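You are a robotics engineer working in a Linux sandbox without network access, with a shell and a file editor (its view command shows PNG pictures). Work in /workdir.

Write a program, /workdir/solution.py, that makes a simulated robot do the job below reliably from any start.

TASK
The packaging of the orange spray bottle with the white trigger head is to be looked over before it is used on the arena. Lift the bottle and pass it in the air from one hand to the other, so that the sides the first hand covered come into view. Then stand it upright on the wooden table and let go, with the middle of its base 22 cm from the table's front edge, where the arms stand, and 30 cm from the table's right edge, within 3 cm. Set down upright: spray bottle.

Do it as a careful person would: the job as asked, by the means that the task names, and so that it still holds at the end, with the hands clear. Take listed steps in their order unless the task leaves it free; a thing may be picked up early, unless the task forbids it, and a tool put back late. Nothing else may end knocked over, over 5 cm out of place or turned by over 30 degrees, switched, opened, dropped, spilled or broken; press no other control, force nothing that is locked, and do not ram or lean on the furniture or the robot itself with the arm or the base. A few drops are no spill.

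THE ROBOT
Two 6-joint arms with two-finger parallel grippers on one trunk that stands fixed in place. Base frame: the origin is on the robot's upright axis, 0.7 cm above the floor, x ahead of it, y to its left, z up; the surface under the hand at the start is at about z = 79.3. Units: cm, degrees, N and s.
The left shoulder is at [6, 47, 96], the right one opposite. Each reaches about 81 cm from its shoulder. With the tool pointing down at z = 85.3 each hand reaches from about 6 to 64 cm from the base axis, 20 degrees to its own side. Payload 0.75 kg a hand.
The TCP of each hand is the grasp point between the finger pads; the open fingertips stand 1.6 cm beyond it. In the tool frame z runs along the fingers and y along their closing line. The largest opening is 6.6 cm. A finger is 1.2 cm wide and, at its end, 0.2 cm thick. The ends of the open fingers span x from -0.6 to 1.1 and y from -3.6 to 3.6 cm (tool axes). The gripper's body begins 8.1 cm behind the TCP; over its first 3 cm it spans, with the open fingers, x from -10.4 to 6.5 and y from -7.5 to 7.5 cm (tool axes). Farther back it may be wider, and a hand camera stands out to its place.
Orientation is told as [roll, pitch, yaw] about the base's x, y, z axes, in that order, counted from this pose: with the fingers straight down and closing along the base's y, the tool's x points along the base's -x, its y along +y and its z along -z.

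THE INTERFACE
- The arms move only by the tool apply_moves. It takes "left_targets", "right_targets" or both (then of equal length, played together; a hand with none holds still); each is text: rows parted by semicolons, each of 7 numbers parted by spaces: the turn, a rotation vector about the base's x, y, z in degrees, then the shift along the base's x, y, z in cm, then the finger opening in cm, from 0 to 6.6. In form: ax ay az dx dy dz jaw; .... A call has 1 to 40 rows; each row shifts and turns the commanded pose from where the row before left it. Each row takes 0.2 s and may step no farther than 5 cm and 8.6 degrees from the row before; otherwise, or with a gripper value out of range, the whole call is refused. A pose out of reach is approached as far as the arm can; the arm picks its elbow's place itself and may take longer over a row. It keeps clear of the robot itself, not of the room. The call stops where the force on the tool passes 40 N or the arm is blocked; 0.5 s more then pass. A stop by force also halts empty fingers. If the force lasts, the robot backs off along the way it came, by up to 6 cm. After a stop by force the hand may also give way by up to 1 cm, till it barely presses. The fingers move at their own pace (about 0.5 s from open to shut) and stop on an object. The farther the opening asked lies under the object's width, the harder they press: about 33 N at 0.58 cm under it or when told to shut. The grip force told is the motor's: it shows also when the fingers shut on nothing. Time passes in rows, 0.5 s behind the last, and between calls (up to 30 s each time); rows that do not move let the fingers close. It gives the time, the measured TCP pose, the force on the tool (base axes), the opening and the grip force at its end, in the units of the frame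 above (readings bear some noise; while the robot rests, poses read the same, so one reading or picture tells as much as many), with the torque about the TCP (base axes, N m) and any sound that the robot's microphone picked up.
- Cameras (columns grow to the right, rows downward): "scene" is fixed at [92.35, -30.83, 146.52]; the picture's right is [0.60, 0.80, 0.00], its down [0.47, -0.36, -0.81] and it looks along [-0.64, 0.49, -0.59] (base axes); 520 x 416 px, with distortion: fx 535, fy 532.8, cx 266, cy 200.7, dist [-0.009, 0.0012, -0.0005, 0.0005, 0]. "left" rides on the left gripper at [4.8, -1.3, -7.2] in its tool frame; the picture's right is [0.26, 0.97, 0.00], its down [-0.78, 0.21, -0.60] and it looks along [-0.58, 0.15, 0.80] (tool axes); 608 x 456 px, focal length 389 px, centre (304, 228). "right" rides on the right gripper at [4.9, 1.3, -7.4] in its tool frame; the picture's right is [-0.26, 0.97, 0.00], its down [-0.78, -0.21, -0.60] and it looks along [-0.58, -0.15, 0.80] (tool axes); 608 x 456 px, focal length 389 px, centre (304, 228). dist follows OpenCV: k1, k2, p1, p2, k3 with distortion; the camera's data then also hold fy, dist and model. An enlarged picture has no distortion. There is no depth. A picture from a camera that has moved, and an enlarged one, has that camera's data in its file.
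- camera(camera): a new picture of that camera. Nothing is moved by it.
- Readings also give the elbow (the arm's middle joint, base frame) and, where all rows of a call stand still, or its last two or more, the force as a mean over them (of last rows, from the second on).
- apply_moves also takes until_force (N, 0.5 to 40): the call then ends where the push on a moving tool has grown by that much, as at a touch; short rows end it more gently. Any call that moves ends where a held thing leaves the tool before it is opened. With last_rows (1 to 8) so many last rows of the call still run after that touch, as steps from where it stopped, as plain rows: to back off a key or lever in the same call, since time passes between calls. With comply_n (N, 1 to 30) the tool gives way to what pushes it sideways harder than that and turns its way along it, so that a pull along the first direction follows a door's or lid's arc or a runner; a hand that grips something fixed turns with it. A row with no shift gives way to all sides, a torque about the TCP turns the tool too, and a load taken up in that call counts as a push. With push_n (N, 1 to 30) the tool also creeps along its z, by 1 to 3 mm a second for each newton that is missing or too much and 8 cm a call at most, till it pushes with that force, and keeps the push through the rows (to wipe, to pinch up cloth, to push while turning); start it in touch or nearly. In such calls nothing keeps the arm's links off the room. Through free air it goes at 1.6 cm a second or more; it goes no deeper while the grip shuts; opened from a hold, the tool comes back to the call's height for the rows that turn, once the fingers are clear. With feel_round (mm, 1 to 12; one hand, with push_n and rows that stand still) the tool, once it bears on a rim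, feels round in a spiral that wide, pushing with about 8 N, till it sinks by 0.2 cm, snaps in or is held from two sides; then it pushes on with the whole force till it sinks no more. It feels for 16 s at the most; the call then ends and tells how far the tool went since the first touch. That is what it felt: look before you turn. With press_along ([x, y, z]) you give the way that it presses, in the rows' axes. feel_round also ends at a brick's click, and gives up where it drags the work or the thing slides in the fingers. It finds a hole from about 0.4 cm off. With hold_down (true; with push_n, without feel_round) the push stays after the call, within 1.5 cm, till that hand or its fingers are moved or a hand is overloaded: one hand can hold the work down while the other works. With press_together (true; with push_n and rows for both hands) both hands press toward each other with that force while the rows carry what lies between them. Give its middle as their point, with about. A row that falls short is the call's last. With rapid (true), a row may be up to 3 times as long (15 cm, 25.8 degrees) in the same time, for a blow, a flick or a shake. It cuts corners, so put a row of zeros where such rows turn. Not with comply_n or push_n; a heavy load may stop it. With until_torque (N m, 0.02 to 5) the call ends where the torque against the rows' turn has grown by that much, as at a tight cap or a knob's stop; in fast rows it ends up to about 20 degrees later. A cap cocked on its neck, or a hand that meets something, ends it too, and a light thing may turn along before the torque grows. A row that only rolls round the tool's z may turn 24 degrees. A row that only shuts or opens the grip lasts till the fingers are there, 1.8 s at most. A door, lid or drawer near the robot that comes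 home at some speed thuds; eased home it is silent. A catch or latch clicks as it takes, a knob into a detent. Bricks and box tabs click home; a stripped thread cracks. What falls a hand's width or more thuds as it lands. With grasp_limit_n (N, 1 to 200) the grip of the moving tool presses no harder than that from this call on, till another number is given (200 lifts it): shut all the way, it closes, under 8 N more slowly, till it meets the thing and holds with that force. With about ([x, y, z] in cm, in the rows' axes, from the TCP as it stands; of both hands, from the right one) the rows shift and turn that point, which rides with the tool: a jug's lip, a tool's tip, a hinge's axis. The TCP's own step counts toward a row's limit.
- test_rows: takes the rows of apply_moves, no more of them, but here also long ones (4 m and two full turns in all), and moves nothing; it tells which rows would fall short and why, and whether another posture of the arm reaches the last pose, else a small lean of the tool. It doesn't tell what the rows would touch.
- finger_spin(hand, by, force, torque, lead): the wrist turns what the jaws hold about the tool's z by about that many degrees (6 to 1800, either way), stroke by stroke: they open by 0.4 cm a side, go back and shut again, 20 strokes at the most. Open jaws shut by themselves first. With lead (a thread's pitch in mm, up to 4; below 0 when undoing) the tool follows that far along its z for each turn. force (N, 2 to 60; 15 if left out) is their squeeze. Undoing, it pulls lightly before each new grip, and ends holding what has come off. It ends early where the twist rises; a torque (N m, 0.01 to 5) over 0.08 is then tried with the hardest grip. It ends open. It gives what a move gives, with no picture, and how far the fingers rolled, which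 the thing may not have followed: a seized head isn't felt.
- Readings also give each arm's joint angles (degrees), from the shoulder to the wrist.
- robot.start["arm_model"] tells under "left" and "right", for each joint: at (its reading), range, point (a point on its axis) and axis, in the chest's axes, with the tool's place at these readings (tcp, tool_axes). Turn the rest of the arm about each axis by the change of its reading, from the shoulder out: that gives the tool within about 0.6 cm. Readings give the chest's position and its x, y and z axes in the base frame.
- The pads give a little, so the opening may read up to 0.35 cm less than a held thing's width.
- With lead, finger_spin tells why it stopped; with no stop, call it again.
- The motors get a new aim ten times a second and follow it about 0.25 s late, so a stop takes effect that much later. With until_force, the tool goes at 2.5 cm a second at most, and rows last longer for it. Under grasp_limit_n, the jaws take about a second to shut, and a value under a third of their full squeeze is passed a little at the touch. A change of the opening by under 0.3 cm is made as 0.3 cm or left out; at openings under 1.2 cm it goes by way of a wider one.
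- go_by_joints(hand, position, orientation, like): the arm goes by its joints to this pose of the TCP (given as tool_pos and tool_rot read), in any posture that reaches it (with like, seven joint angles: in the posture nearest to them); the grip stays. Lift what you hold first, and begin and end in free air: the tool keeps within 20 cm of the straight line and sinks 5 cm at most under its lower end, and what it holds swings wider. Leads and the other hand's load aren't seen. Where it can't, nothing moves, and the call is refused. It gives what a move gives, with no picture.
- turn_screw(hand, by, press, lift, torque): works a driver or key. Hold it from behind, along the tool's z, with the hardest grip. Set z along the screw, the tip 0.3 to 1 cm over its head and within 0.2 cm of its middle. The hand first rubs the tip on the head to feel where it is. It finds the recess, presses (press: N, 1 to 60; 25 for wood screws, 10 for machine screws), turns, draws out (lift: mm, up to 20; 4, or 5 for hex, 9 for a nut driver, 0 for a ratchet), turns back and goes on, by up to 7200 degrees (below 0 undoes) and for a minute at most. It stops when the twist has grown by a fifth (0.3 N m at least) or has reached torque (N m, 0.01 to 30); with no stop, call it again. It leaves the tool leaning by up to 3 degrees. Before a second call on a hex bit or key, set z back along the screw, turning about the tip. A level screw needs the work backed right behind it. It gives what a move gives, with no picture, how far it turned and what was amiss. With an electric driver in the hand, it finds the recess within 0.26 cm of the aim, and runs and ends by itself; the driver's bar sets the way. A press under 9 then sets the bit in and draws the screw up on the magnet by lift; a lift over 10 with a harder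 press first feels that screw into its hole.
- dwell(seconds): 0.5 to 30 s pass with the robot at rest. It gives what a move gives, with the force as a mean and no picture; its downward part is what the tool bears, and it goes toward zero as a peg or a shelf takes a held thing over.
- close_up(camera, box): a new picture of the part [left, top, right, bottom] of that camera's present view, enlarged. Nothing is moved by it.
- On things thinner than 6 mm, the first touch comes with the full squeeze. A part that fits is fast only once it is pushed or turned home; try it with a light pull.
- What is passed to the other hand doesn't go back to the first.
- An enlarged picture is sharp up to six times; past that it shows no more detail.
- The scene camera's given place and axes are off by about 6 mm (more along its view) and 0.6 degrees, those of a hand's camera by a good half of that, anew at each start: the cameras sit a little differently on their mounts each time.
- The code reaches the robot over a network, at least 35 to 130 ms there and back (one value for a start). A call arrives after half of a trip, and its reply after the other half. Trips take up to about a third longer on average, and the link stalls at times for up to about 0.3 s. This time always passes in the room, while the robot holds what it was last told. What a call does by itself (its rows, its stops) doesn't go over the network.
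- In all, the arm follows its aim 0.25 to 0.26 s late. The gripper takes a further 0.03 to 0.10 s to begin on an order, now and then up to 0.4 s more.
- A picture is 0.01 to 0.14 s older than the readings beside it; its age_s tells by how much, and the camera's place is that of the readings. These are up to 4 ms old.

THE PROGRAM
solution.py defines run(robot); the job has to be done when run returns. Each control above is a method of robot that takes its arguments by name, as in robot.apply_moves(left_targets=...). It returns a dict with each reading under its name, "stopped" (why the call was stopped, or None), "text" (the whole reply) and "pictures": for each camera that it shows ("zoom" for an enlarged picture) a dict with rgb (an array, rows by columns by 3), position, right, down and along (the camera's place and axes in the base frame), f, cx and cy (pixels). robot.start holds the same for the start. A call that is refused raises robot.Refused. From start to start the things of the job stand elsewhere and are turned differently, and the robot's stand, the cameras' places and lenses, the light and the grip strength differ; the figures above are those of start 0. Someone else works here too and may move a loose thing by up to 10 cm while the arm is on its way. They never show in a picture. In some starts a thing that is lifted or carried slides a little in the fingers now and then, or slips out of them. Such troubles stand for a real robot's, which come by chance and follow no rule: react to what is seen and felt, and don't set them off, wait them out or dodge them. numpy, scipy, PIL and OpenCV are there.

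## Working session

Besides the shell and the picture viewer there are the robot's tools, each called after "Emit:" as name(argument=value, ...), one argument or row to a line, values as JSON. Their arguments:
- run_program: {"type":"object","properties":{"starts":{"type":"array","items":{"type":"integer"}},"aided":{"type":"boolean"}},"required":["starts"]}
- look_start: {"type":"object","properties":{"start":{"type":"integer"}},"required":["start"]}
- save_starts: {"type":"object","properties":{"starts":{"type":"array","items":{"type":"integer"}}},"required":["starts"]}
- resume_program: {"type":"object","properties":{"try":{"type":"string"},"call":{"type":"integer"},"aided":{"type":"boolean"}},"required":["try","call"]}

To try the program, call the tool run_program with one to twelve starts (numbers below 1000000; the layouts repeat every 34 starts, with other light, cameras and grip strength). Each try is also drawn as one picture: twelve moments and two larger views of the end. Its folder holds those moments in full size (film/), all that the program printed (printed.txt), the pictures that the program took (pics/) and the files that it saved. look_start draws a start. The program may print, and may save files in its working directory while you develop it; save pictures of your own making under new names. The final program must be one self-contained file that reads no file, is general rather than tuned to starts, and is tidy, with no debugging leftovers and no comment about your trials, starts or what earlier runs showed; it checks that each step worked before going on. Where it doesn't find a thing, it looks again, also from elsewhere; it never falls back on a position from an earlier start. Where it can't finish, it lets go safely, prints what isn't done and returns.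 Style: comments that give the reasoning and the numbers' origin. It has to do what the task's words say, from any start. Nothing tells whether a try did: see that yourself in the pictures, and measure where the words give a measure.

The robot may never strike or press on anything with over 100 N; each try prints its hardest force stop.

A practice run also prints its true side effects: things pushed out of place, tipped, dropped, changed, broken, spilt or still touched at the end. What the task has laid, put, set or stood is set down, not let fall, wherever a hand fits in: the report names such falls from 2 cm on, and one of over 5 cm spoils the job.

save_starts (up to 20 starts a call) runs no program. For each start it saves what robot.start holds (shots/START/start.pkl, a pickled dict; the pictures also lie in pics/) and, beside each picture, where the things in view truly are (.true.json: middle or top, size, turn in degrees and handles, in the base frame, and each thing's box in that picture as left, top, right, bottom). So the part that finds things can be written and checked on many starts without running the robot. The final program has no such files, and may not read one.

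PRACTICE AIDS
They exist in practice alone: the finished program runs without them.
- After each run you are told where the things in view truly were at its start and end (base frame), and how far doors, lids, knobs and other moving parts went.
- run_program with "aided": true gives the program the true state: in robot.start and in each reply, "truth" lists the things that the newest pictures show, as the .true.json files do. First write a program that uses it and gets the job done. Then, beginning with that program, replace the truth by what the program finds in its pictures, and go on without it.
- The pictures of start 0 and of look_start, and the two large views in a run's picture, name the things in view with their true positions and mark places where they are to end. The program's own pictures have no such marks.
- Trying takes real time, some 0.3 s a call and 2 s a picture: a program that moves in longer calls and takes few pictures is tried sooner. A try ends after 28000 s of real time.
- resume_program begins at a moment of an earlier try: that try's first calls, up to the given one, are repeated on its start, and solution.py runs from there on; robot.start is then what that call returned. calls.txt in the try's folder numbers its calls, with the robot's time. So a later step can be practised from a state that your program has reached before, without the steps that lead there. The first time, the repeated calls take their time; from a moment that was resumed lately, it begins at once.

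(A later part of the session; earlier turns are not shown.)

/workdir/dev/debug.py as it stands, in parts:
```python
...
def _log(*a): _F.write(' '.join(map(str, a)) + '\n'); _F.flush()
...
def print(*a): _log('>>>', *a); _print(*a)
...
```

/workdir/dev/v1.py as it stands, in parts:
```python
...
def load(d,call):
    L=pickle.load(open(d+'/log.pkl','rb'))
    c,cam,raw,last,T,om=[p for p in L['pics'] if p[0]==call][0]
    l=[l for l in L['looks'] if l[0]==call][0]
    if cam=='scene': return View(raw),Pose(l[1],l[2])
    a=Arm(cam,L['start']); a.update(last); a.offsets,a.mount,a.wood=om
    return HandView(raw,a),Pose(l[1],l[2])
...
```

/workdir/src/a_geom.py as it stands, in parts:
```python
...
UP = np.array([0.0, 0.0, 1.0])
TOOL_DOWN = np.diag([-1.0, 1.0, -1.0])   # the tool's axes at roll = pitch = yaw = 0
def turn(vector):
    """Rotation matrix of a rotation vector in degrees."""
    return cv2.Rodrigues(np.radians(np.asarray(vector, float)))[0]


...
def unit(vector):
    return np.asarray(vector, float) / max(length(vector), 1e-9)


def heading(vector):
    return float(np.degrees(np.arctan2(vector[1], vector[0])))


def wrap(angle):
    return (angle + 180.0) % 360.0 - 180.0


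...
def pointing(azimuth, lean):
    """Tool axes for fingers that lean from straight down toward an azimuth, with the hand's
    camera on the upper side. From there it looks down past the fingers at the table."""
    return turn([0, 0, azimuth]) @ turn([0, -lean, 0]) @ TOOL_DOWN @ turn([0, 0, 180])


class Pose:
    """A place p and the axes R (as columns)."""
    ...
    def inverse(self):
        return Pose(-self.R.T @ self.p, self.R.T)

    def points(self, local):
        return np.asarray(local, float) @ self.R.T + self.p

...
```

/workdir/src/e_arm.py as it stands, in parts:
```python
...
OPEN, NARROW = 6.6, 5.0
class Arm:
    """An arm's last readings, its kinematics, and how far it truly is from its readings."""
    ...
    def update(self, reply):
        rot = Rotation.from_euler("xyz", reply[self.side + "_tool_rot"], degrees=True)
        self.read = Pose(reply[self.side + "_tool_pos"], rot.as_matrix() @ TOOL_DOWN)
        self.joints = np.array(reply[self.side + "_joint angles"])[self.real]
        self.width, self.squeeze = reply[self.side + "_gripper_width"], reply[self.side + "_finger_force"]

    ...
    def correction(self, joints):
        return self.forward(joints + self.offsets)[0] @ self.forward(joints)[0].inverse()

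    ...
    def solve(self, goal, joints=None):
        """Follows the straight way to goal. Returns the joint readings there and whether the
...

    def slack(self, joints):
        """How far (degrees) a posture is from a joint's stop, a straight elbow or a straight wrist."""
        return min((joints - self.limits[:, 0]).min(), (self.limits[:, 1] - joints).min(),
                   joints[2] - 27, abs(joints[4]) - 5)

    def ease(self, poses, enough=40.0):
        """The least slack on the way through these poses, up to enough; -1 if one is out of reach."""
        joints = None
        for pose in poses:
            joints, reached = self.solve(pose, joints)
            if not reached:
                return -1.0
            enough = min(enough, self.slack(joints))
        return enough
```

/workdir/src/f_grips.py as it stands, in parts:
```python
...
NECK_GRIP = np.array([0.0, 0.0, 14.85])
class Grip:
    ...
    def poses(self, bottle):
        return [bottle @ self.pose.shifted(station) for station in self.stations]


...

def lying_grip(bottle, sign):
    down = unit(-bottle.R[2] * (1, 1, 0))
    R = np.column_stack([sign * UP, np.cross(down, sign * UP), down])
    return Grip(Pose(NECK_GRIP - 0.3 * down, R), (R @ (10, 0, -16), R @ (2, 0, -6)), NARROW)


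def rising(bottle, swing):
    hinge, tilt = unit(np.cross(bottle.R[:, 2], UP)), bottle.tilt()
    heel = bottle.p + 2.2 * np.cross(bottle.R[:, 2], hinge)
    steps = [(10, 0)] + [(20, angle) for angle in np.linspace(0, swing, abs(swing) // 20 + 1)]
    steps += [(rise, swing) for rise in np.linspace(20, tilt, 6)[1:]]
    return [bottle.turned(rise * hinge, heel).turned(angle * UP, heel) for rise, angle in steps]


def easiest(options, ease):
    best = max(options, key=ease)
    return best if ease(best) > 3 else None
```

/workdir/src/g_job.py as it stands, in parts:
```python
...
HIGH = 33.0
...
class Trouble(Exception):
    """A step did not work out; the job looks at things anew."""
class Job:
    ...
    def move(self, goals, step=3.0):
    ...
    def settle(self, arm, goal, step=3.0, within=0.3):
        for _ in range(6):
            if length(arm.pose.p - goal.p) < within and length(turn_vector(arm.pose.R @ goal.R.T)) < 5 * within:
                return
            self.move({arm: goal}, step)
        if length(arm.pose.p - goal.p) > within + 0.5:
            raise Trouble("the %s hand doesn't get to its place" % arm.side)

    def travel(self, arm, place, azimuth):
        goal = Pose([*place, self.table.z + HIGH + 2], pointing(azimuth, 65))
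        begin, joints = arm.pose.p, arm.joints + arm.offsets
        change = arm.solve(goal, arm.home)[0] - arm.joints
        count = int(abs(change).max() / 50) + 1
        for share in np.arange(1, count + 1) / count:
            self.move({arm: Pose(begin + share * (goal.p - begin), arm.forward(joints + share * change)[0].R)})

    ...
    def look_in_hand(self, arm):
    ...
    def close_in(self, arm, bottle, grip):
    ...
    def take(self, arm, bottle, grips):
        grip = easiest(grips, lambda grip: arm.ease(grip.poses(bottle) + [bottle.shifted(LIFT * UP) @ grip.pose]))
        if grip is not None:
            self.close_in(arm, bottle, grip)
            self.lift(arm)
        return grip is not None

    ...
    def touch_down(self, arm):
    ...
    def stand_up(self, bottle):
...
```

```bash
cd /workdir && cat src/g_job.py; cat dev/build.sh dev/debug.py dev/knock.py dev/sum.py dev/common.py
```

```text
# ---------------------------------------------------------------- the job

FROM_FRONT, FROM_RIGHT = 22.0, 30.0
TABLE_GUESS = 80.0
HIGH = 33.0
LIFT = 7.5


class Trouble(Exception):
    """A step did not work out; the job looks at things anew."""


class Job:
    def __init__(self, robot):
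        self.robot = robot
        self.left, self.right = self.arms = [Arm(side, robot.start) for side in ("left", "right")]
        self.table = None
        self.passed = False

    # ---- moving

    def play(self, rows):
        texts = {arm.side + "_targets": "; ".join(" ".join("%.4f" % x for x in (*row, arm.jaw)) for row in own)
                 for arm, own in rows.items()}
        reply = self.robot.apply_moves(**texts)
        for arm in self.arms:
            arm.update(reply)
        for arm in self.arms:
            if arm.held is not None and arm.width < 1.5:
                arm.held = None
                raise Trouble("the bottle slipped out of the %s hand" % arm.side)
        return reply["stopped"]

    def move(self, goals, step=3.0):
        for pace in (step, step / 2, step / 4):
            ways = {}
            for arm, goal in goals.items():
                aim = arm.correction(arm.solve(goal)[0]).inverse() @ goal
                ways[arm] = np.r_[turn_vector(aim.R @ arm.read.R.T), aim.p - arm.read.p]
            count = max(int(max(length(way[3:]), length(way[:3]) / 1.8) / pace) + 1 for way in ways.values())
            shares = np.r_[-np.diff(np.cos(np.linspace(0, np.pi, count + 1))) / 2, 0]
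            for k in range(0, len(shares), 40):
                stopped = self.play({arm: np.outer(shares[k:k + 40], way) for arm, way in ways.items()})
                if stopped:
                    break
            else:
                return
        raise Trouble("the way is blocked: " + stopped)

    def settle(self, arm, goal, step=3.0, within=0.3):
        for _ in range(6):
            if length(arm.pose.p - goal.p) < within and length(turn_vector(arm.pose.R @ goal.R.T)) < 5 * within:
                return
            self.move({arm: goal}, step)
        if length(arm.pose.p - goal.p) > within + 0.5:
            raise Trouble("the %s hand doesn't get to its place" % arm.side)

    def travel(self, arm, place, azimuth):
        goal = Pose([*place, self.table.z + HIGH + 2], pointing(azimuth, 65))
        begin, joints = arm.pose.p, arm.joints + arm.offsets
        change = arm.solve(goal, arm.home)[0] - arm.joints
        count = int(abs(change).max() / 50) + 1
        for share in np.arange(1, count + 1) / count:
            self.move({arm: Pose(begin + share * (goal.p - begin), arm.forward(joints + share * change)[0].R)})

    def park(self, arm):
        side = 1 if arm is self.left else -1
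        self.travel(arm, (38, 36 * side), -90 * side)

    def set_jaw(self, arm, opening):
        arm.jaw = opening
        for _ in range(3):
            self.play({arm: np.zeros((3, 6))})
            if abs(arm.width - opening) < 0.5 or (opening == 0 and arm.squeeze > 10):
                return
        raise Trouble("the %s fingers don't move" % arm.side)

    def withdraw(self, arm):
        arm.held = None
        if arm.jaw != arm.gape:
            self.set_jaw(arm, arm.gape)
        back, top = -arm.pose.R[:, 2], self.table.z + HIGH
        if arm.pose.p[2] < top - 2:
            self.move({arm: arm.pose.shifted(7 * back + 2 * UP)}, 1.5)
            self.move({arm: Pose([*(arm.pose.p + 5 * back)[:2], max(top + 2, arm.pose.p[2] + 3)], arm.pose.R)})
        arm.jaw = arm.gape = OPEN

    # ---- looking

    def picture(self, arm=None):
        if arm is None:
            return View(self.robot.camera(camera="scene")["pictures"]["scene"])
        return HandView(self.robot.camera(camera=arm.side)["pictures"][arm.side], arm)

    def look(self, arm, guess):
        view = self.picture(arm)
        begins = (guess, centre_on_colours(view, guess, 5))
        seen = best_of([Sighting(view, guess, 2.5, (4, 4, 10), begin) for begin in begins], 50, 0.42)
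        if seen is None:
            raise Trouble("the bottle isn't where it was")
        return seen.pose

    def look_in_hand(self, arm):
        view, tool = self.picture(arm), arm.pose
        guess = tool @ arm.held
        begins = [guess.turned(swing * tool.R[:, 1], tool.p).shifted(-slide * UP)
                  for slide in (0, 0.8, 1.6) for swing in (0, -8, 8)]
        seen = best_of([Sighting(view, guess, (1, 0.3, 1), (0.7, 5, 0.7), begin, tool.R) for begin in begins], 20, 0.4)
        if seen is not None:
            arm.held = tool.inverse() @ seen.pose
        return tool @ arm.held

    def survey(self, shift):
        z = TABLE_GUESS + HIGH
        self.move({arm: Pose([*arm.pose.p[:2], z], arm.pose.R) for arm in self.arms})
        views = []
        for left, right in (((32, 42, 35), (34, -20, 35)), ((44, 38, 35), (33, -32, 35)), ((34, 28, 35), (36, -44, 35)),
                            ((44, 18, 45), (47, -43, 35)), ((44, 28, 60), (46, -31, 35)), ((38, 24, 65), (42, -26, 55))):
            self.move({self.left: Pose([*left[:2], z], pointing(-90, left[2])).shifted(shift),
                       self.right: Pose([*right[:2], z - 2], pointing(90, right[2])).shifted(shift)})
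            views += [self.picture(arm) for arm in self.arms]
        for arm in self.arms:
            arm.wood = np.median([view.wood for view in views if view.arm is arm])
        for place in ((44, -34, 24), (40, -23, 24)):
            self.move({self.right: Pose(np.add(place, TABLE_GUESS * UP), pointing(90, 85))})
            views.append(self.picture(self.right))
        z = calibrate(self.arms, views, TABLE_GUESS)
        self.table = z and find_table([view for view in views if view.arm is self.right][:6], z)
        if self.table is None:
            raise Trouble("the table's edges don't show")

    def find(self):
        lookouts = [None, (self.left, (40, 14), -80), (self.left, (46, 50), -90), (self.right, (42, -14), 80),
                    (self.right, (48, -45), 90)]
        for lookout in lookouts:
            if lookout:
                self.travel(*lookout)
            for camera in (lookout[0], None) if lookout else (None, *self.arms):
                seen = search(self.picture(camera), self.table.z)
                if seen is None:
                    continue
                if seen.pose.tilt() > 30:
                    return seen.pose.shifted((self.table.z + HALF_THICK - seen.pose.p[2]) * UP)
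                return standing([*seen.pose.points(MIDDLE)[:2], self.table.z], heading(seen.pose.R[:, 0]))
        raise Trouble("the bottle is nowhere in sight")

    # ---- the steps

    def close_in(self, arm, bottle, grip):
        first = grip.poses(bottle)[0]
        if self.left.held is None and first.p[2] < self.table.z + HIGH:
            self.move({arm: Pose([*first.p[:2], self.table.z + HIGH + 2], first.R)})
        arm.jaw = arm.gape = grip.gape
        for station in grip.stations:
            within = 0.3 + 0.06 * length(station)
            for _ in range(3):
                self.settle(arm, bottle @ grip.pose.shifted(station), 1.5 + 0.1 * length(station), within)
                before, bottle = bottle, self.look(arm, bottle)
                if length(bottle.points(grip.pose.p) - before.points(grip.pose.p)) < 2.5 * within:
                    break
        self.settle(arm, bottle @ grip.pose)
        self.set_jaw(arm, 0.0)
        if not 2.0 < arm.width < 3.4:
            raise Trouble("the %s hand has no proper hold" % arm.side)
        arm.held = arm.pose.inverse() @ bottle.turned(grip.twist * UP, bottle.p)
        return self.look_in_hand(arm)

    def lift(self, arm):
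        self.settle(arm, arm.pose.shifted(LIFT * UP), 1.0, 1.5)
        self.look_in_hand(arm)

    def take(self, arm, bottle, grips):
        grip = easiest(grips, lambda grip: arm.ease(grip.poses(bottle) + [bottle.shifted(LIFT * UP) @ grip.pose]))
        if grip is not None:
            self.close_in(arm, bottle, grip)
            self.lift(arm)
        return grip is not None

    def carry(self, arm, bottle):
        self.settle(arm, bottle @ arm.held.inverse(), 1.6, 0.6)
        return self.look_in_hand(arm)

    def meeting_places(self):
        return [standing(self.table.spot(from_front, self.table.measure([40, y, 0])[1]), yaw)
                for from_front in (17, 14) for y in (8, 4, 0) for yaw in (88, 80)]

    def hand_over(self):
        left, right, grip = *self.arms, neck_grip(0)
        places = [place.shifted(LIFT * UP) for place in self.meeting_places()]
        place = easiest(places, lambda place: min(left.ease([place @ left.held.inverse()]), right.ease(grip.poses(place))))
        if place is None:
            raise Trouble("the hands can't meet")
        self.close_in(right, self.carry(left, place), grip)
        left.held = None
        self.set_jaw(left, OPEN)
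        self.passed = True
        self.withdraw(left)
        self.look_in_hand(right)

    def set_down(self, arm, place):
        hold = arm.held.inverse()
        side = 1 if arm is self.right else -1
        offset = heading(hold.R[:, 2] + 0.1 * hold.R[:, 0])
        spots = [standing(place, side * azimuth - offset) for azimuth in (85, 75, 65, 55, 40, 20)]
        spot = max(spots, key=lambda spot: arm.ease([spot @ hold]))
        for height in (5.0, 2.5):
            aim = spot.shifted(height * UP)
            for _ in range(3):
                bottle = self.carry(arm, aim)
                if length(bottle.p - aim.p) < 1.0 and bottle.tilt() < 3:
                    break
        return self.touch_down(arm)

    def touch_down(self, arm):
        heights = [arm.pose.p[2]]
        for _ in range(20):
            self.play({arm: np.outer([0.25, 0.25, 0], [0, 0, 0, 0, 0, -1])})
            heights.append(arm.pose.p[2])
            low = self.table.measure((arm.pose @ arm.held).p)[2] < 1.2
            if len(heights) > 3 and heights[-4] - heights[-1] < 0.3 and low or len(heights) > 8 and heights[-9] - heights[-1] < 0.5:
                break
        bottle = self.look_in_hand(arm)
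        self.play({arm: np.outer([0.6, 0.6], [0, 0, 0, 0, 0, 1])})
        self.withdraw(arm)
        return bottle

    def stand_up(self, bottle):
        def above(arm):
            return Pose([*(0.5 * (arm.pose.p + bottle.points(NECK_GRIP)))[:2], self.table.z + HIGH - 5], TOOL_DOWN)

        def ease(option):
            swing, arm, grip = option
            return arm.ease([above(arm)] + grip.poses(bottle) + [pose @ grip.pose for pose in rising(bottle, swing)], 25)

        arms = [self.right] if self.passed else self.arms
        grips = [lying_grip(bottle, sign) for sign in (1, -1)]
        option = easiest(list(product((0, 30, -30, 60, -60, 90, -90, 120, -120, 150, -150), arms, grips)), ease)
        if option is None:
            raise Trouble("the bottle lies out of reach")
        swing, arm, grip = option
        self.move({arm: above(arm)})
        for pose in rising(self.close_in(arm, bottle, grip), swing):
            self.move({arm: pose @ arm.held.inverse()}, 1.5)
        self.settle(arm, pose @ arm.held.inverse(), 1.5, 0.6)
        self.look_in_hand(arm)
        return arm

    def attempt(self):
        left, right = self.arms
        bottle = self.find()
        if bottle.tilt() > 30:
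            arm = self.stand_up(bottle)
            if not self.passed:
                self.touch_down(arm)
                return False
            self.lift(arm)
        elif not self.passed and self.take(left, bottle, head_grips()):
            self.hand_over()
        elif not self.take(right, bottle, [neck_grip(skew) for skew in (0, -15, 15, -30, 30, -50, 50, -75, 75, -100, 100)]):
            raise Trouble("the bottle stands out of reach")
        if not self.passed:
            self.set_down(right, self.meeting_places()[0].p)
            return False
        bottle = self.look(right, self.set_down(right, self.table.spot(FROM_FRONT, FROM_RIGHT)))
        miss = length(self.table.measure(bottle.p)[:2] - (FROM_FRONT, FROM_RIGHT))
        if miss > 1.8 or bottle.tilt() > 8:
            raise Trouble("the bottle stands %.1f cm off its place" % miss)
        return True

    def clear(self):
        for arm in (self.right, self.left):
            if arm.held is None:
                self.withdraw(arm)
                self.park(arm)
        for arm in (self.right, self.left):
            if arm.held is not None:
                self.set_down(arm, self.table.spot(FROM_FRONT, FROM_RIGHT) if self.passed else self.meeting_places()[0].p)
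                self.park(arm)

    def run(self):
        done = False
        for count in range(6):
            try:
                if self.table is None:
                    self.survey(np.array([(0, 0, 0), (5, -6, 3), (-4, 5, 3)][count % 3]))
                else:
                    self.clear()
                if done:
                    return print("done")
                done = self.attempt()
            except Trouble as trouble:
                print(trouble)


def run(robot):
    Job(robot).run()
#!/bin/bash
cd /workdir; cat src/*.py > solution.py; [ "$1" = final ] || cat dev/debug.py $2 >> solution.py; python3 -m py_compile solution.py


# ======== dev instrumentation (not in the final program)
import pickle as _pk, time as _t, traceback as _tb
np.set_printoptions(suppress=True, precision=1, linewidth=220)
_F = open('log.txt', 'w'); _S = dict(n=0, truth=None, pics=[], calls=0, raw=None)
def _log(*a): _F.write(' '.join(map(str, a)) + '\n'); _F.flush()
def _tr():
    b = [t for t in _S['truth'] or [] if t['name'] == 'small spray bottle']
    if not b: return ''
    b = b[0]; n = turn([0, 0, b.get('yaw', 0) + 180])[:, 0]
    return 'TRUE mid %s foot %.1f yaw %.0f tilt %s' % (np.array(b['centre']) - .8 * n, b['foot_top_z'][0], wrap(b.get('yaw', 0) + 180), b.get('tilt'))
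def _ps(p): return 'mid %s foot %.1f yaw %.0f tilt %s' % (p.points([0, 0, 11.25]), p.p[2], heading(p.R[:, 0]), turn_between(UP, p.R[:, 2])[:2])
class _R:
    def __init__(s, r): s.r = r; s.start = r.start; s.Refused = r.Refused
    def __getattr__(s, k):
        def f(**kw):
            o = getattr(s.r, k)(**kw); _S['calls'] += 1
            _S['truth'] = o.get('truth', _S['truth'])
            if k == 'camera': _S['raw'] = o['pictures'][kw['camera']]; _S['cam'] = kw['camera']
            if k == 'apply_moves':
                _S['last'] = {a: b for a, b in o.items() if a not in ('text', 'truth', 'pictures')}
                for h in ('left', 'right'):
                    if h + '_targets' in kw:
                        rows = np.array([r.split() for r in kw[h + '_targets'].split(';')], float)
                        _log('#%d %.0fs' % (_S['calls'], o['time_s']), h[0], len(rows), rows[:, 3:6].sum(0), '->', np.array(o[h + '_tool_pos']), 'F', np.round(o.get(h + '_mean force', o[h + '_contact_force'])), 'w', o[h + '_gripper_width'], o[h + '_finger_force'], (o['stopped'] or '')[:75], *[str(v) for a, v in o.items() if 'sound' in a or 'heard' in a])
            return o
        return f
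def _wrap(name, after):
    old = getattr(Job, name)
    def new(self, *a, **k):
        o = old(self, *a, **k); after(self, o, *a); return o
    setattr(Job, name, new)
def _pic(self, v, arm=None):
    _S['pics'].append((_S['calls'], _S['cam'], _S['raw'], _S.get('last'), _S['truth'], arm and (arm.offsets.copy(), arm.mount.copy(), arm.wood)))
def _draw(s, tag):
    v = s.view; im = v.rgb[..., ::-1].astype('u1').copy()
    for u in v.project(s.pose.points(outline(v, s.pose, 3)[0]))[0]: cv2.circle(im, tuple(np.round(u * 8).astype(int)), 6, (0, 255, 0), -1, shift=3)
    cv2.imwrite('fit_%03d_%s.jpg' % (_S['calls'], tag), im)
_best = best_of
def best_of(ss, *a):
    o = _best(ss, *a)
    s = o or max(ss, key=lambda s: s.match * s.cover, default=None)
    if s is None: _log('  look', _S['calls'], _S['cam'], 'NOTHING', _tr()); return o
    arm = getattr(s.view, 'arm', None)
    _S.setdefault('looks', []).append((_S['calls'], s.pose.p, s.pose.R, a, s.edges, s.match, s.cover, o is not None))
    _log('  look', _S['calls'], _S['cam'], '' if o else 'BAD', s.edges, '%.2f %.2f' % (s.match, s.cover), _ps(s.pose), 'tcp', (s.pose.inverse() @ arm.pose).p if arm else '', '|', _tr()); _draw(s, _S['cam'])
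    return o
_print = print
def print(*a): _log('>>>', *a); _print(*a)
def _survey(self, o, *a):
    st, ow, d = calibrate.info
    _log('survey', st[:9], st[9:18], 'n', np.bincount(ow[d < .15].ravel()), 'of', len(d), 'edges', np.round(find_table.info[0].ravel(), 2).tolist())
    _log('GOAL', np.round(self.table.spot(22, 30), 2).tolist(), 'yaw %.1f' % heading(self.table.corner.R[:, 0])); _S['table'] = (self.table.corner.p, self.table.corner.R)
_wrap('picture', _pic); _wrap('survey', _survey)
_run = run
def run(robot):
    try: _run(_R(robot))
    except Exception: _log(_tb.format_exc()); raise
    finally: _pk.dump({k: _S.get(k) for k in ('pics', 'looks', 'table')} | {'start': robot.start}, open('log.pkl', 'wb'))

# ---- dev only: topple the bottle first, to practise standing it up
_CASES = {(48, 9): (180, False), (36, 15): (0, False), (42, 24): (-70, False), (43, 0): (170, True), (41, 9): (-40, True), (50, 17): (150, False),
          (52, 32): (200, False), (50, 21): (110, False), (51, 10): (-150, True), (36, 13): (20, True)}
_attempt = Job.attempt
def _first(self):
    Job.attempt = _attempt
    self.picture()
    t = [t for t in _S['truth'] if t['name'] == 'small spray bottle'][0]['centre']
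    az, self.passed = _CASES[min(_CASES, key=lambda k: length(np.subtract(k, t[:2])))]
    d = turn([0, 0, az])[:, 0]; a = self.left; R = pointing(-90, 35)
    self.withdraw(self.right); self.park(self.right)
    p = np.array([t[0], t[1] - .3, self.table.z + 21]); back = 3.5 + 5 * abs(d[1])
    a.jaw = 0
    self.move({a: Pose(p - back * d + 13 * UP, R)}); self.settle(a, Pose(p - back * d, R), 3, .6)
    self.move({a: Pose(p + 6 * d, R)}, 1.5); self.move({a: a.pose.shifted(14 * UP)})
    self.clear(); _log('>>> KNOCKED', az)
    return _attempt(self)
Job.attempt = _first
# one line per run: goal error, end error, troubles, stops, weakest accepted looks
exec(open('dev/common.py').read()); import re
for d in sorted(sum((glob.glob('runs/%s_start*'%a) for a in sys.argv[1:]),[]),key=lambda d:(d[:8],int(d.split('start')[1]))):
    st=int(d.split('start')[1]); t=open(d+'/log.txt').read(); g,yaw=truegoal(st)
    m=re.findall(r'GOAL (\[.*\])',t); e=re.findall(r'of (\d+) edges (\[.*\])',t); tr=re.findall(r'TRUE mid \[(.*?)\]',t)
    L=pickle.load(open(d+'/log.pkl','rb'))['looks'] or []
    weak=lambda n:'%d/%.2f/%.2f'%tuple(np.min([l[4:7] for l in L if l[7] and l[3][0]==n] or [[0,0,0]],0))
    print(d[5:],'est',m and np.round(np.array(eval(m[-1]))[:2]-g,1),'end',tr and np.round(np.array(tr[-1].split(),float)[:2]-g,1),e and (e[-1][0],eval(e[-1][1])[::2]),'look',weak(50),'hand',weak(20),'BAD',t.count('BAD'),'stops',t.count('stopped'))
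import pickle,sys,glob,json,time
sys.path.insert(0,'dev'); from mont import mont
for f in sorted(glob.glob('src/*.py')): exec(compile(open(f).read(),f,'exec'))
np.set_printoptions(suppress=True,precision=2,linewidth=200)
def toolof(c,r): return Pose(r[c+'_tool_pos'],Rotation.from_euler('xyz',r[c+'_tool_rot'],degrees=True).as_matrix()@TOOL_DOWN)
def viewof(l):
    c,p,r,T=l
    return View(p,toolof(c,r),r[c+'_gripper_width']) if c in('left','right') else View(p)
def truebottle(T):
    b=[t for t in T if t['name']=='small spray bottle'][0]
    R=turn([0,0,b['yaw']+180]); return Pose(np.r_[b['centre'][:2],b['foot_top_z'][0]]-0.9*R[:,0],R)
def overlay(v,pose,col=(0,255,0),im=None):
    im=v.rgb[...,::-1].astype('u1').copy() if im is None else im
    P,N,C=outline(v,pose,3)
    for u in v.project(pose.points(P))[0]: cv2.circle(im,tuple(np.round(u*8).astype(int)),6,col,-1,shift=3)
    return im
def truegoal(start):
    # goal relative to the dials/trophy is fixed; use the strip plus a finer yaw from far-apart things
    s=start%34
    T={t['name']:t for k in (s,s+34) if k<40 for t in json.load(open(f'shots/{k}/pics/000_scene.true.json'))['things']}
    if 'trophy cup' in T and 'table front strip' in T:
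        d=np.array(T['trophy cup']['centre'][:2])-T['table front strip']['top'][:2]
        yaw=heading(d)-heading([20.2,-44.9])
    else: yaw=T['small spray bottle']['yaw']+90
    R=turn([0,0,yaw])
    if 'table front strip' in T: return np.array(T['table front strip']['top'][:2])+R[:2,:2]@[8.2,-45],yaw
    if 'trophy cup' in T: return np.array(T['trophy cup']['centre'][:2])+R[:2,:2]@[-12,-.1],yaw
    return np.array([np.nan,np.nan]),yaw
```

```bash
cd /workdir && ls runs | tail -20; sed -n '/KNOCKED/,$p' runs/015_start0/log.txt | cut -c1-230 | head -70; sed -n '/KNOCKED/,$p' runs/015_start6/log.txt | cut -c1-230 | head -5
```

```text
011_start10
011_start13
011_start15
012_start15
013_start0
013_start10
013_start13
013_start15
013_start22
014_start1
014_start10
014_start13
014_start2
014_start4
014_start5
014_start6
014_start7
015_start0
015_start4
015_start6
>>> KNOCKED 180
  look 36 scene  129 0.70 0.73 mid [31.7  4.9 81.9] foot 82.7 yaw 92 tilt [  3.5 -93.9] tcp  | TRUE mid [31.7  6.4 81.5] foot 77.6 yaw 92 tilt 96
#37 61s l 21 [ -5.5 -16.1  -8.7] -> [ 31.8  20.6 107.7] F [-5.  6. -2.] w 6.6 0.0 
#38 63s l 9 [-14.8 -15.7   6.3] -> [ 17.2   4.8 113.8] F [ -5.  22. -15.] w 6.6 0.0 
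#39 65s l 7 [ -0.4   0.1 -17.7] -> [16.6  4.8 95.9] F [ 3. -6.  4.] w 4.99 0.0 
  look 40 left  212 0.66 0.66 mid [31.6  6.6 82. ] foot 82.9 yaw 92 tilt [  3.2 -94.8] tcp [ -2.1 -15.3  24.9] | TRUE mid [31.7  6.4 81.5] foot 77.6 yaw 92 tilt 96
#41 67s l 7 [ 8.7  2.3 -8.3] -> [25.4  7.1 88.2] F [ 0. -4.  6.] w 4.99 0.1 
  look 42 left  181 0.69 0.71 mid [32.   6.7 81.8] foot 82.7 yaw 92 tilt [  3.9 -94.4] tcp [-0.2 -7.1 17.2] | TRUE mid [31.7  6.4 81.5] foot 77.6 yaw 92 tilt 96
#43 70s l 6 [ 3.   0.1 -6.6] -> [28.2  7.3 81.6] F [ 0. -3.  6.] w 4.99 0.1 
  look 44 left  129 0.64 0.77 mid [32.   6.7 81.6] foot 82.3 yaw 92 tilt [  3.  -93.8] tcp [ 0.  -0.5 14.9] | TRUE mid [31.7  6.4 81.5] foot 77.6 yaw 92 tilt 96
#45 71s l 3 [0. 0. 0.] -> [28.2  7.4 81.5] F [-4.  4.  5.] w 2.64 33.1 
  look 46 left  85 0.56 0.70 mid [32.1  7.1 81.6] foot 82.3 yaw 91 tilt [  2.5 -93.8] tcp [-0.3 -0.4 15.1] | TRUE mid [31.8  6.6 81.5] foot 77.6 yaw 90 tilt 96
#47 73s l 5 [ 0.4 -0.3  2.9] -> [28.4  7.4 83.9] F [-10.  14.  -2.] w 2.64 33.3 
#48 75s l 5 [ 1.2 -0.5  3.3] -> [29.7  6.9 87. ] F [-13.  15.  -4.] w 2.64 33.5 
#49 77s l 9 [0.5 5.  0.1] -> [30.2 11.7 86. ] F [ 12. -15.  -8.] w 2.64 32.7 
#50 80s l 9 [2.4 4.7 1. ] -> [32.5 16.3 86.9] F [ 12. -14.  -9.] w 2.6 33.1 
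#51 82s l 9 [ 3.9  3.4 -0. ] -> [36.1 19.9 87.2] F [-2.  1. -8.] w 2.6 32.6 
#52 85s l 9 [ 5.1  1.5 -0.5] -> [41.2 21.5 87.6] F [-15.  10.  -4.] w 2.64 33.2 
#53 88s l 10 [ 5.1 -0.3 -1. ] -> [46.6 21.  86.6] F [-9.  5. -1.] w 2.6 32.9 
#54 90s l 9 [ 4.4 -1.8 -0.2] -> [51.  19.2 86.2] F [-21.  13.  -3.] w 2.6 33.4 
#55 93s l 10 [ 3.7 -3.7  0.1] -> [55.  15.7 86.1] F [-26.  19.  -5.] w 2.6 33.0 
#56 95s l 7 [-2.1 -1.   3.2] -> [52.8 14.9 87.3] F [ 21. -19.  -5.] w 2.6 33.1 
#57 97s l 7 [-2.3 -1.4  4.4] -> [50.4 13.2 91.3] F [ 16. -19.  -8.] w 2.57 32.7 
#58 99s l 7 [-2.7 -1.3  2. ] -> [48.  11.7 94.4] F [  9. -12.  -5.] w 2.57 32.6 
#59 101s l 7 [-3.3 -1.6 -0.3] -> [44.7 10.3 95.3] F [-5. 10. -2.] w 2.57 32.9 
#60 103s l 7 [-3.1 -2.1 -1.2] -> [41.6  8.3 93.9] F [-8. 22. -0.] w 2.57 32.9 
  look 61 left  77 0.50 0.83 mid [41.5  6.4 91.3] foot 80.1 yaw -56 tilt [ 2.1 -1.9] tcp [-0.2 -0.2 14.9] | TRUE mid [41.2  6.6 90.9] foot 79.4 yaw -57 tilt 4
#62 104s l 3 [ 0.   0.  -0.5] -> [41.6  8.3 93.7] F [-3.  8.  0.] w 2.57 32.9 
#63 106s l 3 [ 0.   0.  -0.5] -> [41.6  8.3 93.6] F [-5. 16.  4.] w 2.57 32.7 
#64 107s l 3 [ 0.   0.  -0.5] -> [41.7  8.3 93.6] F [-6. 14.  8.] w 2.57 33.2 
  look 65 left  73 0.48 0.84 mid [41.5  6.3 91.2] foot 79.9 yaw -56 tilt [ 1.9 -2.1] tcp [-0.2 -0.2 14.8] | TRUE mid [41.3  6.5 90.6] foot 79.2 yaw -58 tilt 4
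#66 108s l 2 [0.  0.  1.2] -> [41.7  8.3 93.6] F [-3.  8. -0.] w 2.57 33.4 
#67 110s l 3 [0. 0. 0.] -> [41.7  8.2 93.7] F [ 3. -8. -2.] w 4.96 0.0 
#68 112s l 6 [-5.7 -4.1  1.9] -> [36.1  4.1 96.3] F [-6. 25.  3.] w 4.96 0.1 
#69 113s l 7 [-3.6 -3.5 16.3] -> [ 33.5   1.  109.1] F [-2. 15.  2.] w 4.96 0.2 
#70 114s r 2 [-0.1  0.  -0.3] -> [ 38.3 -35.8 113.8] F [15. -5.  5.] w 6.6 0.1 
#71 116s l 11 [0.8 8.6 1.5] -> [ 33.4   2.  107.9] F [-0.  0. -8.] w 6.57 0.0 
#72 117s l 21 [ 1.5 16.5  4.4] -> [ 33.4   2.5 107.8] F [-1.  1. -8.] w 6.57 0.1 
#73 119s l 33 [ 2.8 24.6  6.2] -> [ 33.4   3.5 107.8] F [ 1. -3. -4.] w 6.57 0.1 
#74 123s l 26 [ 5.4 33.2  6.9] -> [ 42.6  17.6 120.5] F [ 11. -11.   9.] w 6.57 0.0 
  look 75 scene  162 0.93 0.89 mid [42.1  5.4 91.3] foot 80.1 yaw -58 tilt [-0.6 -0.2] tcp  | TRUE mid [41.8  7.  90.5] foot 79.3 yaw -58 tilt 0
>>> the bottle stands out of reach
#76 125s r 2 [ 0.  -0.   0.1] -> [ 38.2 -35.8 113.9] F [7. 0. 0.] w 6.6 0.0 
#77 128s l 12 [ 1.5  6.  -0.7] -> [ 45.7  23.8 120.8] F [ 15. -16.  28.] w 6.57 0.0 
#78 130s l 14 [-5.3  1.2 -2.4] -> [ 46.5  23.9 119.5] F [ 8. -6. 10.] w 6.57 0.1 stopped in row 9 (left hand): the force on the tool passed its limit at 40 
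#79 135s l 20 [-4.1  4.1 -1.2] -> [ 43.   27.6 117.8] F [22. -8. 17.] w 6.57 0.1 
#80 138s l 13 [-3.5  1.1 -0.3] -> [ 39.4  28.7 117.9] F [17. -5. 12.] w 6.57 0.0 
#81 141s l 13 [-0.6  3.7 -1.3] -> [ 38.8  32.6 116.5] F [16.  1.  7.] w 6.57 0.0 
#82 145s l 13 [-0.7  3.8 -1. ] -> [ 37.9  36.5 115.8] F [12.  2.  4.] w 6.57 0.0 
  look 83 scene  161 0.91 0.89 mid [42.1  5.4 91.4] foot 80.1 yaw -58 tilt [-0.5 -0.2] tcp  | TRUE mid [41.8  7.  90.5] foot 79.3 yaw -58 tilt 0
>>> the bottle stands out of reach
#84 147s r 2 [ 0.1 -0.1 -0. ] -> [ 38.2 -35.8 113.9] F [-1.  1.  0.] w 6.6 0.1 
#85 148s l 2 [ 0.2 -0.  -0.3] -> [ 38.   36.4 115.8] F [8. 3. 5.] w 6.57 0.1 
  look 86 scene  160 0.91 0.89 mid [42.1  5.4 91.4] foot 80.1 yaw -58 tilt [-0.5 -0.2] tcp  | TRUE mid [41.8  7.  90.5] foot 79.3 yaw -58 tilt 0
>>> the bottle stands out of reach
#87 150s r 2 [ 0.1 -0.1 -0. ] -> [ 38.2 -35.8 113.9] F [-5.  2. -2.] w 6.6 0.0 
#88 151s l 2 [ 0.2  0.1 -0.2] -> [ 38.   36.4 115.9] F [ 3. -1.  4.] w 6.57 0.0 
  look 89 scene  160 0.91 0.89 mid [42.1  5.4 91.4] foot 80.1 yaw -58 tilt [-0.5 -0.2] tcp  | TRUE mid [41.8  7.  90.5] foot 79.3 yaw -58 tilt 0
>>> the bottle stands out of reach
#90 153s r 2 [ 0.1 -0.1 -0. ] -> [ 38.2 -35.9 113.9] F [-12.   3.  -4.] w 6.6 0.0 
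#91 154s l 2 [ 0.1  0.  -0.4] -> [ 38.   36.4 115.6] F [-4. -2.  0.] w 6.57 0.0 
  look 92 scene  158 0.90 0.89 mid [42.1  5.4 91.4] foot 80.1 yaw -58 tilt [-0.5 -0.2] tcp  | TRUE mid [41.8  7.  90.5] foot 79.3 yaw -58 tilt 0
>>> the bottle stands out of reach
>>> KNOCKED 170
  look 37 scene  96 0.67 0.74 mid [31.5  2.1 82.5] foot 83.4 yaw 81 tilt [-13.6 -93.7] tcp  | TRUE mid [29.1  1.  81.8] foot 78.0 yaw 81 tilt 95
>>> the bottle lies out of reach
#38 56s r 2 [-0.1 -0.  -0.2] -> [ 38.4 -36.  115. ] F [13. -3.  5.] w 6.61 0.1 
#39 57s l 2 [ 0.2 -0.2 -0.6] -> [ 37.8  36.5 115.4] F [11.  5.  5.] w 6.58 0.2 
```

```bash
cd /workdir && grep -n "fell\|short" runs/015_start0/calls.txt | head -3; sed -n '71,74p' runs/015_start0/calls.txt | cut -c1-200; python3 - <<'E'
import re
p='src/e_arm.py'; s=open(p).read()
s=s.replace('''    def slack(self, joints):''','''    def facing(self, point):
        """The posture of the start, but swung toward point and with the wrist's roll in mid-range.
        From there the shortest turn leads to any orientation that the arm can take."""
        swing = wrap(heading(point - self.pivots[0]) - heading(self.tool.p - self.pivots[0]))
        return np.r_[self.home[0] + swing * self.axes[0, 2], self.home[1:5], 0]

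    def slack(self, joints):''')
s=s.replace('''        joints = None
        for pose in poses:''','''        joints = self.facing(poses[0].p) if self.held is None else self.joints
        for pose in poses:''')
open(p,'w').write(s)
p='src/g_job.py'; s=open(p).read()
a=s.index('    def travel('); b=s.index('    def set_jaw')
s=s[:a]+'''    def travel(self, arm, place, R):
        goal = Pose([*place[:2], self.table.z + HIGH + 2], R)
        posture = arm.solve(goal, arm.facing(goal.p))[0]
        if abs(posture - arm.joints).max() > 75:
            aim, like = arm.correction(posture).inverse() @ goal, np.zeros(7)
            like[arm.real] = posture
            angles = Rotation.from_matrix(aim.R @ TOOL_DOWN).as_euler("xyz", degrees=True)
            try:
                arm.update(self.robot.go_by_joints(hand=arm.side, position=aim.p.tolist(),
                                                   orientation=angles.tolist(), like=like.tolist()))
            except self.robot.Refused as refusal:
                print("taking the straight way:", refusal)
        self.move({arm: goal})

    def park(self, arm):
        side = 1 if arm is self.left else -1
        self.travel(arm, (38, 36 * side), pointing(-90 * side, 65))

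'''+s[b:]
s=s.replace("self.travel(*lookout)","self.travel(lookout[0], lookout[1], pointing(lookout[2], 65))")
s=s.replace('''        if self.left.held is None and first.p[2] < self.table.z + HIGH:
            self.move({arm: Pose([*first.p[:2], self.table.z + HIGH + 2], first.R)})
''','''        if self.left.held is None:
            self.travel(arm, first.p, first.R)
''')
a=s.index('    def stand_up'); b=s.index('    def attempt')
s=s[:a]+'''    def stand_up(self, bottle):
        def ease(option):
            swing, arm, grip = option
            return arm.ease(grip.poses(bottle) + [pose @ grip.pose for pose in rising(bottle, swing)], 20)

        grips = [lying_grip(bottle, sign) for sign in (1, -1)]
        swings = sorted(range(-180, 181, 30), key=abs)
        for arms in ([self.right], [self.left]) if self.passed else (self.arms,):
            option = easiest(list(product(swings, arms, grips)), ease)
            if option is not None:
                break
        else:
            raise Trouble("the bottle lies out of reach")
        swing, arm, grip = option
        for pose in rising(self.close_in(arm, bottle, grip), swing):
            self.move({arm: pose @ arm.held.inverse()}, 1.5)
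        self.settle(arm, pose @ arm.held.inverse(), 1.5, 0.6)
        self.look_in_hand(arm)
        return arm

'''+s[b:]
s=s.replace('''            if not self.passed:
                self.touch_down(arm)
                return False
''','''            self.passed &= arm is right
            if not self.passed:
                self.touch_down(arm)
                return False
''')
s=s.replace("for count in range(6):\n            try","for count in range(12):\n            try")
open(p,'w').write(s)
p='dev/debug.py'; s=open(p).read()
s=s.replace("            if k == 'apply_moves':","""            if k == 'go_by_joints': _log('#%d %.0fs' % (_S['calls'], o['time_s']), 'JOINTS', kw['hand'], np.array(kw['like']), '->', np.array(o[kw['hand'] + '_joint angles']), np.array(o[kw['hand'] + '_tool_pos']), o['stopped'])
            if k == 'apply_moves':""")
open(p,'w').write(s)
E
cat > dev/r1.py <<'E'
# offline reach coverage for lying / oddly turned bottles
exec(open('dev/common.py').read())
st=pickle.load(open('shots/0/start.pkl','rb'))
L,R=Arm('left',st),Arm('right',st); z=79.5
t=time.time()
for base in ((36,13),(42,0),(55,10),(50,30)):
  for h in range(0,360,45):
    b=Pose([*base,z+2.5],turn([0,0,h+90])@turn([90,0,0]))
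    assert abs(wrap(heading(b.R[:,2])-h))<1
    out=[]
    for arm in (L,R):
        opts=list(product(sorted(range(-180,181,30),key=abs),[1,-1]))
        e=lambda o:arm.ease(lying_grip(b,o[1]).poses(b)+[p@lying_grip(b,o[1]).pose for p in rising(b,o[0])],20)
        o=max(opts,key=e); out.append((o,round(e(o))))
    print(base,h,out)
print(time.time()-t)
E
python3 dev/r1.py
```

```text
71 115.8 s apply_moves
72 117.0 s apply_moves
73 118.7 s apply_moves
74 122.7 s apply_moves
(36, 13) 0 [((0, -1), 18), ((0, 1), -1)]
(36, 13) 45 [((-30, 1), 20), ((0, 1), -1)]
(36, 13) 90 [((-60, 1), 20), ((0, 1), -1)]
(36, 13) 135 [((-120, 1), 20), ((0, 1), -1)]
(36, 13) 180 [((60, 1), 20), ((0, 1), -1)]
(36, 13) 225 [((30, 1), 20), ((0, 1), -1)]
(36, 13) 270 [((0, -1), 15), ((0, 1), -1)]
(36, 13) 315 [((0, 1), -1), ((0, 1), -1)]
(42, 0) 0 [((0, 1), -1), ((0, 1), -1)]
(42, 0) 45 [((0, 1), -1), ((0, 1), -1)]
(42, 0) 90 [((0, 1), -1), ((0, 1), -1)]
(42, 0) 135 [((0, 1), -1), ((0, 1), -1)]
(42, 0) 180 [((0, 1), -1), ((0, 1), -1)]
(42, 0) 225 [((0, 1), -1), ((0, 1), -1)]
(42, 0) 270 [((0, 1), -1), ((0, 1), -1)]
(42, 0) 315 [((0, 1), -1), ((0, 1), -1)]
(55, 10) 0 [((0, 1), -1), ((0, 1), -1)]
(55, 10) 45 [((0, 1), -1), ((0, 1), -1)]
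(55, 10) 90 [((0, 1), -1), ((0, 1), -1)]
(55, 10) 135 [((0, 1), -1), ((0, 1), -1)]
(55, 10) 180 [((0, 1), -1), ((0, 1), -1)]
(55, 10) 225 [((0, 1), -1), ((0, 1), -1)]
(55, 10) 270 [((0, 1), -1), ((0, 1), -1)]
(55, 10) 315 [((0, 1), -1), ((0, 1), -1)]
(50, 30) 0 [((0, 1), -1), ((0, 1), -1)]
(50, 30) 45 [((0, -1), 20), ((0, 1), -1)]
(50, 30) 90 [((-30, 1), 20), ((0, 1), -1)]
(50, 30) 135 [((-90, 1), 20), ((0, 1), -1)]
(50, 30) 180 [((90, 1), 20), ((0, 1), -1)]
(50, 30) 225 [((60, 1), 20), ((0, 1), -1)]
(50, 30) 270 [((0, -1), 20), ((0, 1), -1)]
(50, 30) 315 [((0, 1), -1), ((0, 1), -1)]
33.45817422866821
```

```bash
cd /workdir && python3 - <<'E'
p='src/f_grips.py'; s=open(p).read()
a=s.index('def lying_grip'); b=s.index('def rising')
s=s[:a]+'''def lying_grips(bottle, shoulder, most_pitch):
    down = unit(-bottle.R[2] * (1, 1, 0))
    away = unit((bottle.points(NECK_GRIP) - shoulder) * (1, 1, 0)) @ bottle.R
    for lean, sign in product((0, 25, 50), (1, -1)):
        pitch, roll = min(lean * away[2], most_pitch), np.clip(lean * away @ np.cross(UP, down), -15, 15)
        R = (turn(roll * UP) @ turn(pitch * np.cross(down, UP))
             @ np.column_stack([sign * UP, np.cross(down, sign * UP), down]))
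        yield Grip(Pose(NECK_GRIP - (0.3 + 0.03 * abs(roll)) * R[:, 2], R), (R @ (7, 0, -16), R @ (2, 0, -6)), NARROW)


'''+s[b:]
open(p,'w').write(s)
E
cat > dev/r1.py <<'E'
# offline reach coverage for lying / oddly turned bottles
exec(open('dev/common.py').read())
st=pickle.load(open('shots/0/start.pkl','rb'))
L,R=Arm('left',st),Arm('right',st); z=79.5
from multiprocessing import Pool
def f(a):
    base,h=a; t=time.time()
    b=Pose([*base,z+2.5],turn([0,0,h+90])@turn([90,0,0]))
    out=[]
    for arm in (L,R):
        G=list(lying_grips(b,arm.pivots[0],0))
        opts=list(product(sorted(range(-180,181,30),key=abs),[k for k in range(6) if arm.ease(G[k].poses(b))>3]))
        e=lambda o:arm.ease(G[o[1]].poses(b)+[p@G[o[1]].pose for p in rising(b,o[0])],20)
        o=max(opts,key=e,default=None); out.append((o,o and round(e(o)),'drag',round(max(arm.ease(g.poses(b)) for g in lying_grips(b,arm.pivots[0],50)))))
    return base,h,out,round(time.time()-t,1)
for r in Pool(8).map(f,list(product(((36,13),(42,0),(55,10),(50,30),(42,-15)),range(0,360,45)))): print(*r)
E
python3 dev/r1.py
```

```text
(36, 13) 0 [((30, 3), 20, 'drag', 28), (None, None, 'drag', -1)] 8.0
(36, 13) 45 [((0, 2), 20, 'drag', 37), (None, None, 'drag', -1)] 15.1
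(36, 13) 90 [((-60, 0), 20, 'drag', 40), (None, None, 'drag', -1)] 14.8
(36, 13) 135 [((-120, 0), 20, 'drag', 37), (None, None, 'drag', -1)] 3.5
(36, 13) 180 [((60, 0), 20, 'drag', 40), ((0, 2), -1, 'drag', 19)] 21.4
(36, 13) 225 [((0, 2), 20, 'drag', 34), ((0, 0), -1, 'drag', 25)] 22.5
(36, 13) 270 [((-30, 3), 20, 'drag', 29), ((0, 0), -1, 'drag', 25)] 15.1
(36, 13) 315 [(None, None, 'drag', 27), ((0, 2), -1, 'drag', 11)] 7.3
(42, 0) 0 [(None, None, 'drag', 11), (None, None, 'drag', 11)] 1.0
(42, 0) 45 [((-30, 2), 17, 'drag', 24), (None, None, 'drag', 5)] 8.5
(42, 0) 90 [((-60, 2), 17, 'drag', 35), (None, None, 'drag', 10)] 11.7
(42, 0) 135 [((0, 0), -1, 'drag', 40), ((0, 3), 13, 'drag', 18)] 11.6
(42, 0) 180 [((0, 0), -1, 'drag', 33), ((0, 0), -1, 'drag', 33)] 23.0
(42, 0) 225 [((0, 3), 13, 'drag', 18), ((0, 0), -1, 'drag', 40)] 11.9
(42, 0) 270 [(None, None, 'drag', 10), ((60, 3), 17, 'drag', 35)] 11.7
(42, 0) 315 [(None, None, 'drag', 5), ((30, 3), 17, 'drag', 24)] 8.6
(55, 10) 0 [(None, None, 'drag', 2), (None, None, 'drag', -1)] 0.9
(55, 10) 45 [(None, None, 'drag', 11), (None, None, 'drag', -1)] 1.1
(55, 10) 90 [((0, 0), -1, 'drag', 36), (None, None, 'drag', -1)] 9.5
(55, 10) 135 [((0, 0), -1, 'drag', 37), (None, None, 'drag', -1)] 7.9
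(55, 10) 180 [((0, 0), -1, 'drag', 31), ((0, 4), -1, 'drag', 12)] 13.6
(55, 10) 225 [((0, 2), -1, 'drag', 20), ((0, 2), -1, 'drag', 27)] 9.5
(55, 10) 270 [(None, None, 'drag', 3), ((0, 2), -1, 'drag', 20)] 6.2
(55, 10) 315 [(None, None, 'drag', -1), (None, None, 'drag', -1)] 1.0
(50, 30) 0 [(None, None, 'drag', 25), (None, None, 'drag', -1)] 1.1
(50, 30) 45 [((0, 1), 20, 'drag', 32), (None, None, 'drag', -1)] 12.9
(50, 30) 90 [((-30, 0), 20, 'drag', 40), (None, None, 'drag', -1)] 15.5
(50, 30) 135 [((-90, 0), 20, 'drag', 40), (None, None, 'drag', -1)] 9.4
(50, 30) 180 [((90, 0), 20, 'drag', 39), (None, None, 'drag', -1)] 12.3
(50, 30) 225 [((30, 2), 20, 'drag', 40), ((0, 4), -1, 'drag', 4)] 13.3
(50, 30) 270 [((0, 1), 20, 'drag', 32), (None, None, 'drag', -1)] 13.1
(50, 30) 315 [(None, None, 'drag', 26), (None, None, 'drag', -1)] 1.1
(42, -15) 0 [(None, None, 'drag', -1), ((-30, 5), 15, 'drag', 28)] 5.7
(42, -15) 45 [(None, None, 'drag', -1), (None, None, 'drag', 21)] 1.0
(42, -15) 90 [((0, 0), -1, 'drag', 29), ((0, 3), 19, 'drag', 30)] 12.7
(42, -15) 135 [((0, 0), -1, 'drag', 29), ((0, 2), 20, 'drag', 33)] 6.4
(42, -15) 180 [((0, 4), -1, 'drag', 9), ((-60, 0), 20, 'drag', 40)] 13.2
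(42, -15) 225 [(None, None, 'drag', -1), ((-120, 0), 20, 'drag', 39)] 2.0
(42, -15) 270 [(None, None, 'drag', -1), ((30, 2), 20, 'drag', 40)] 11.9
(42, -15) 315 [(None, None, 'drag', -1), ((0, 2), 20, 'drag', 34)] 4.9
```

```bash
cd /workdir && python3 - <<'E'
import json
for s in (0,10):
  for t in json.load(open(f'shots/{s}/pics/000_scene.true.json'))['things']:
    print(s,t['name'],t.get('centre',t.get('top')),t.get('size'))
E
```

```text
0 small spray bottle [48.5, 9.0, 90.5] [9.9, 5.2, 22.5]
0 table front strip [38.7, 35.3, 79.3] [144.0, 27.0]
0 blue armour brick [60.4, 61.5, 83.5] [1.6, 2.4, 1.1]
0 trophy cup [61.5, -8.3, 84.5] [10.3, 6.2, 10.5]
0 small spray bottle trigger [48.3, 12.1, 97.3] None
0 green flipper toy robot rear wheels [60.8, 61.6, 80.4] None
0 red score dial [64.1, -20.9, 81.0] None
0 grey flywheel [63.8, 80.0, 83.7] None
0 green flipper toy robot [64.0, 63.4, 81.2] [10.2, 7.2, 3.4]
0 blue score dial [64.6, -30.0, 81.0] None
0 grey scoop of the green robot [65.5, 64.2, 81.7] None
10 small spray bottle [42.1, 24.3, 90.3] [9.9, 5.2, 22.5]
10 table front strip [35.5, 31.2, 79.1] [144.0, 27.0]
10 small spray bottle trigger [42.2, 27.3, 97.1] None
10 blue armour brick [55.9, 18.4, 83.2] [1.6, 2.4, 1.1]
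10 trophy cup [55.0, -14.0, 84.3] [10.3, 6.2, 10.5]
10 white flipper toy robot rear wheels [56.3, 18.5, 80.2] None
10 white flipper toy robot [60.0, 19.1, 81.0] [10.2, 7.2, 3.4]
10 grey scoop of the white robot [61.6, 19.4, 81.5] None
10 white flipper toy robot front wheels [60.7, 19.2, 80.2] None
10 red score dial [56.6, -26.8, 80.8] None
```

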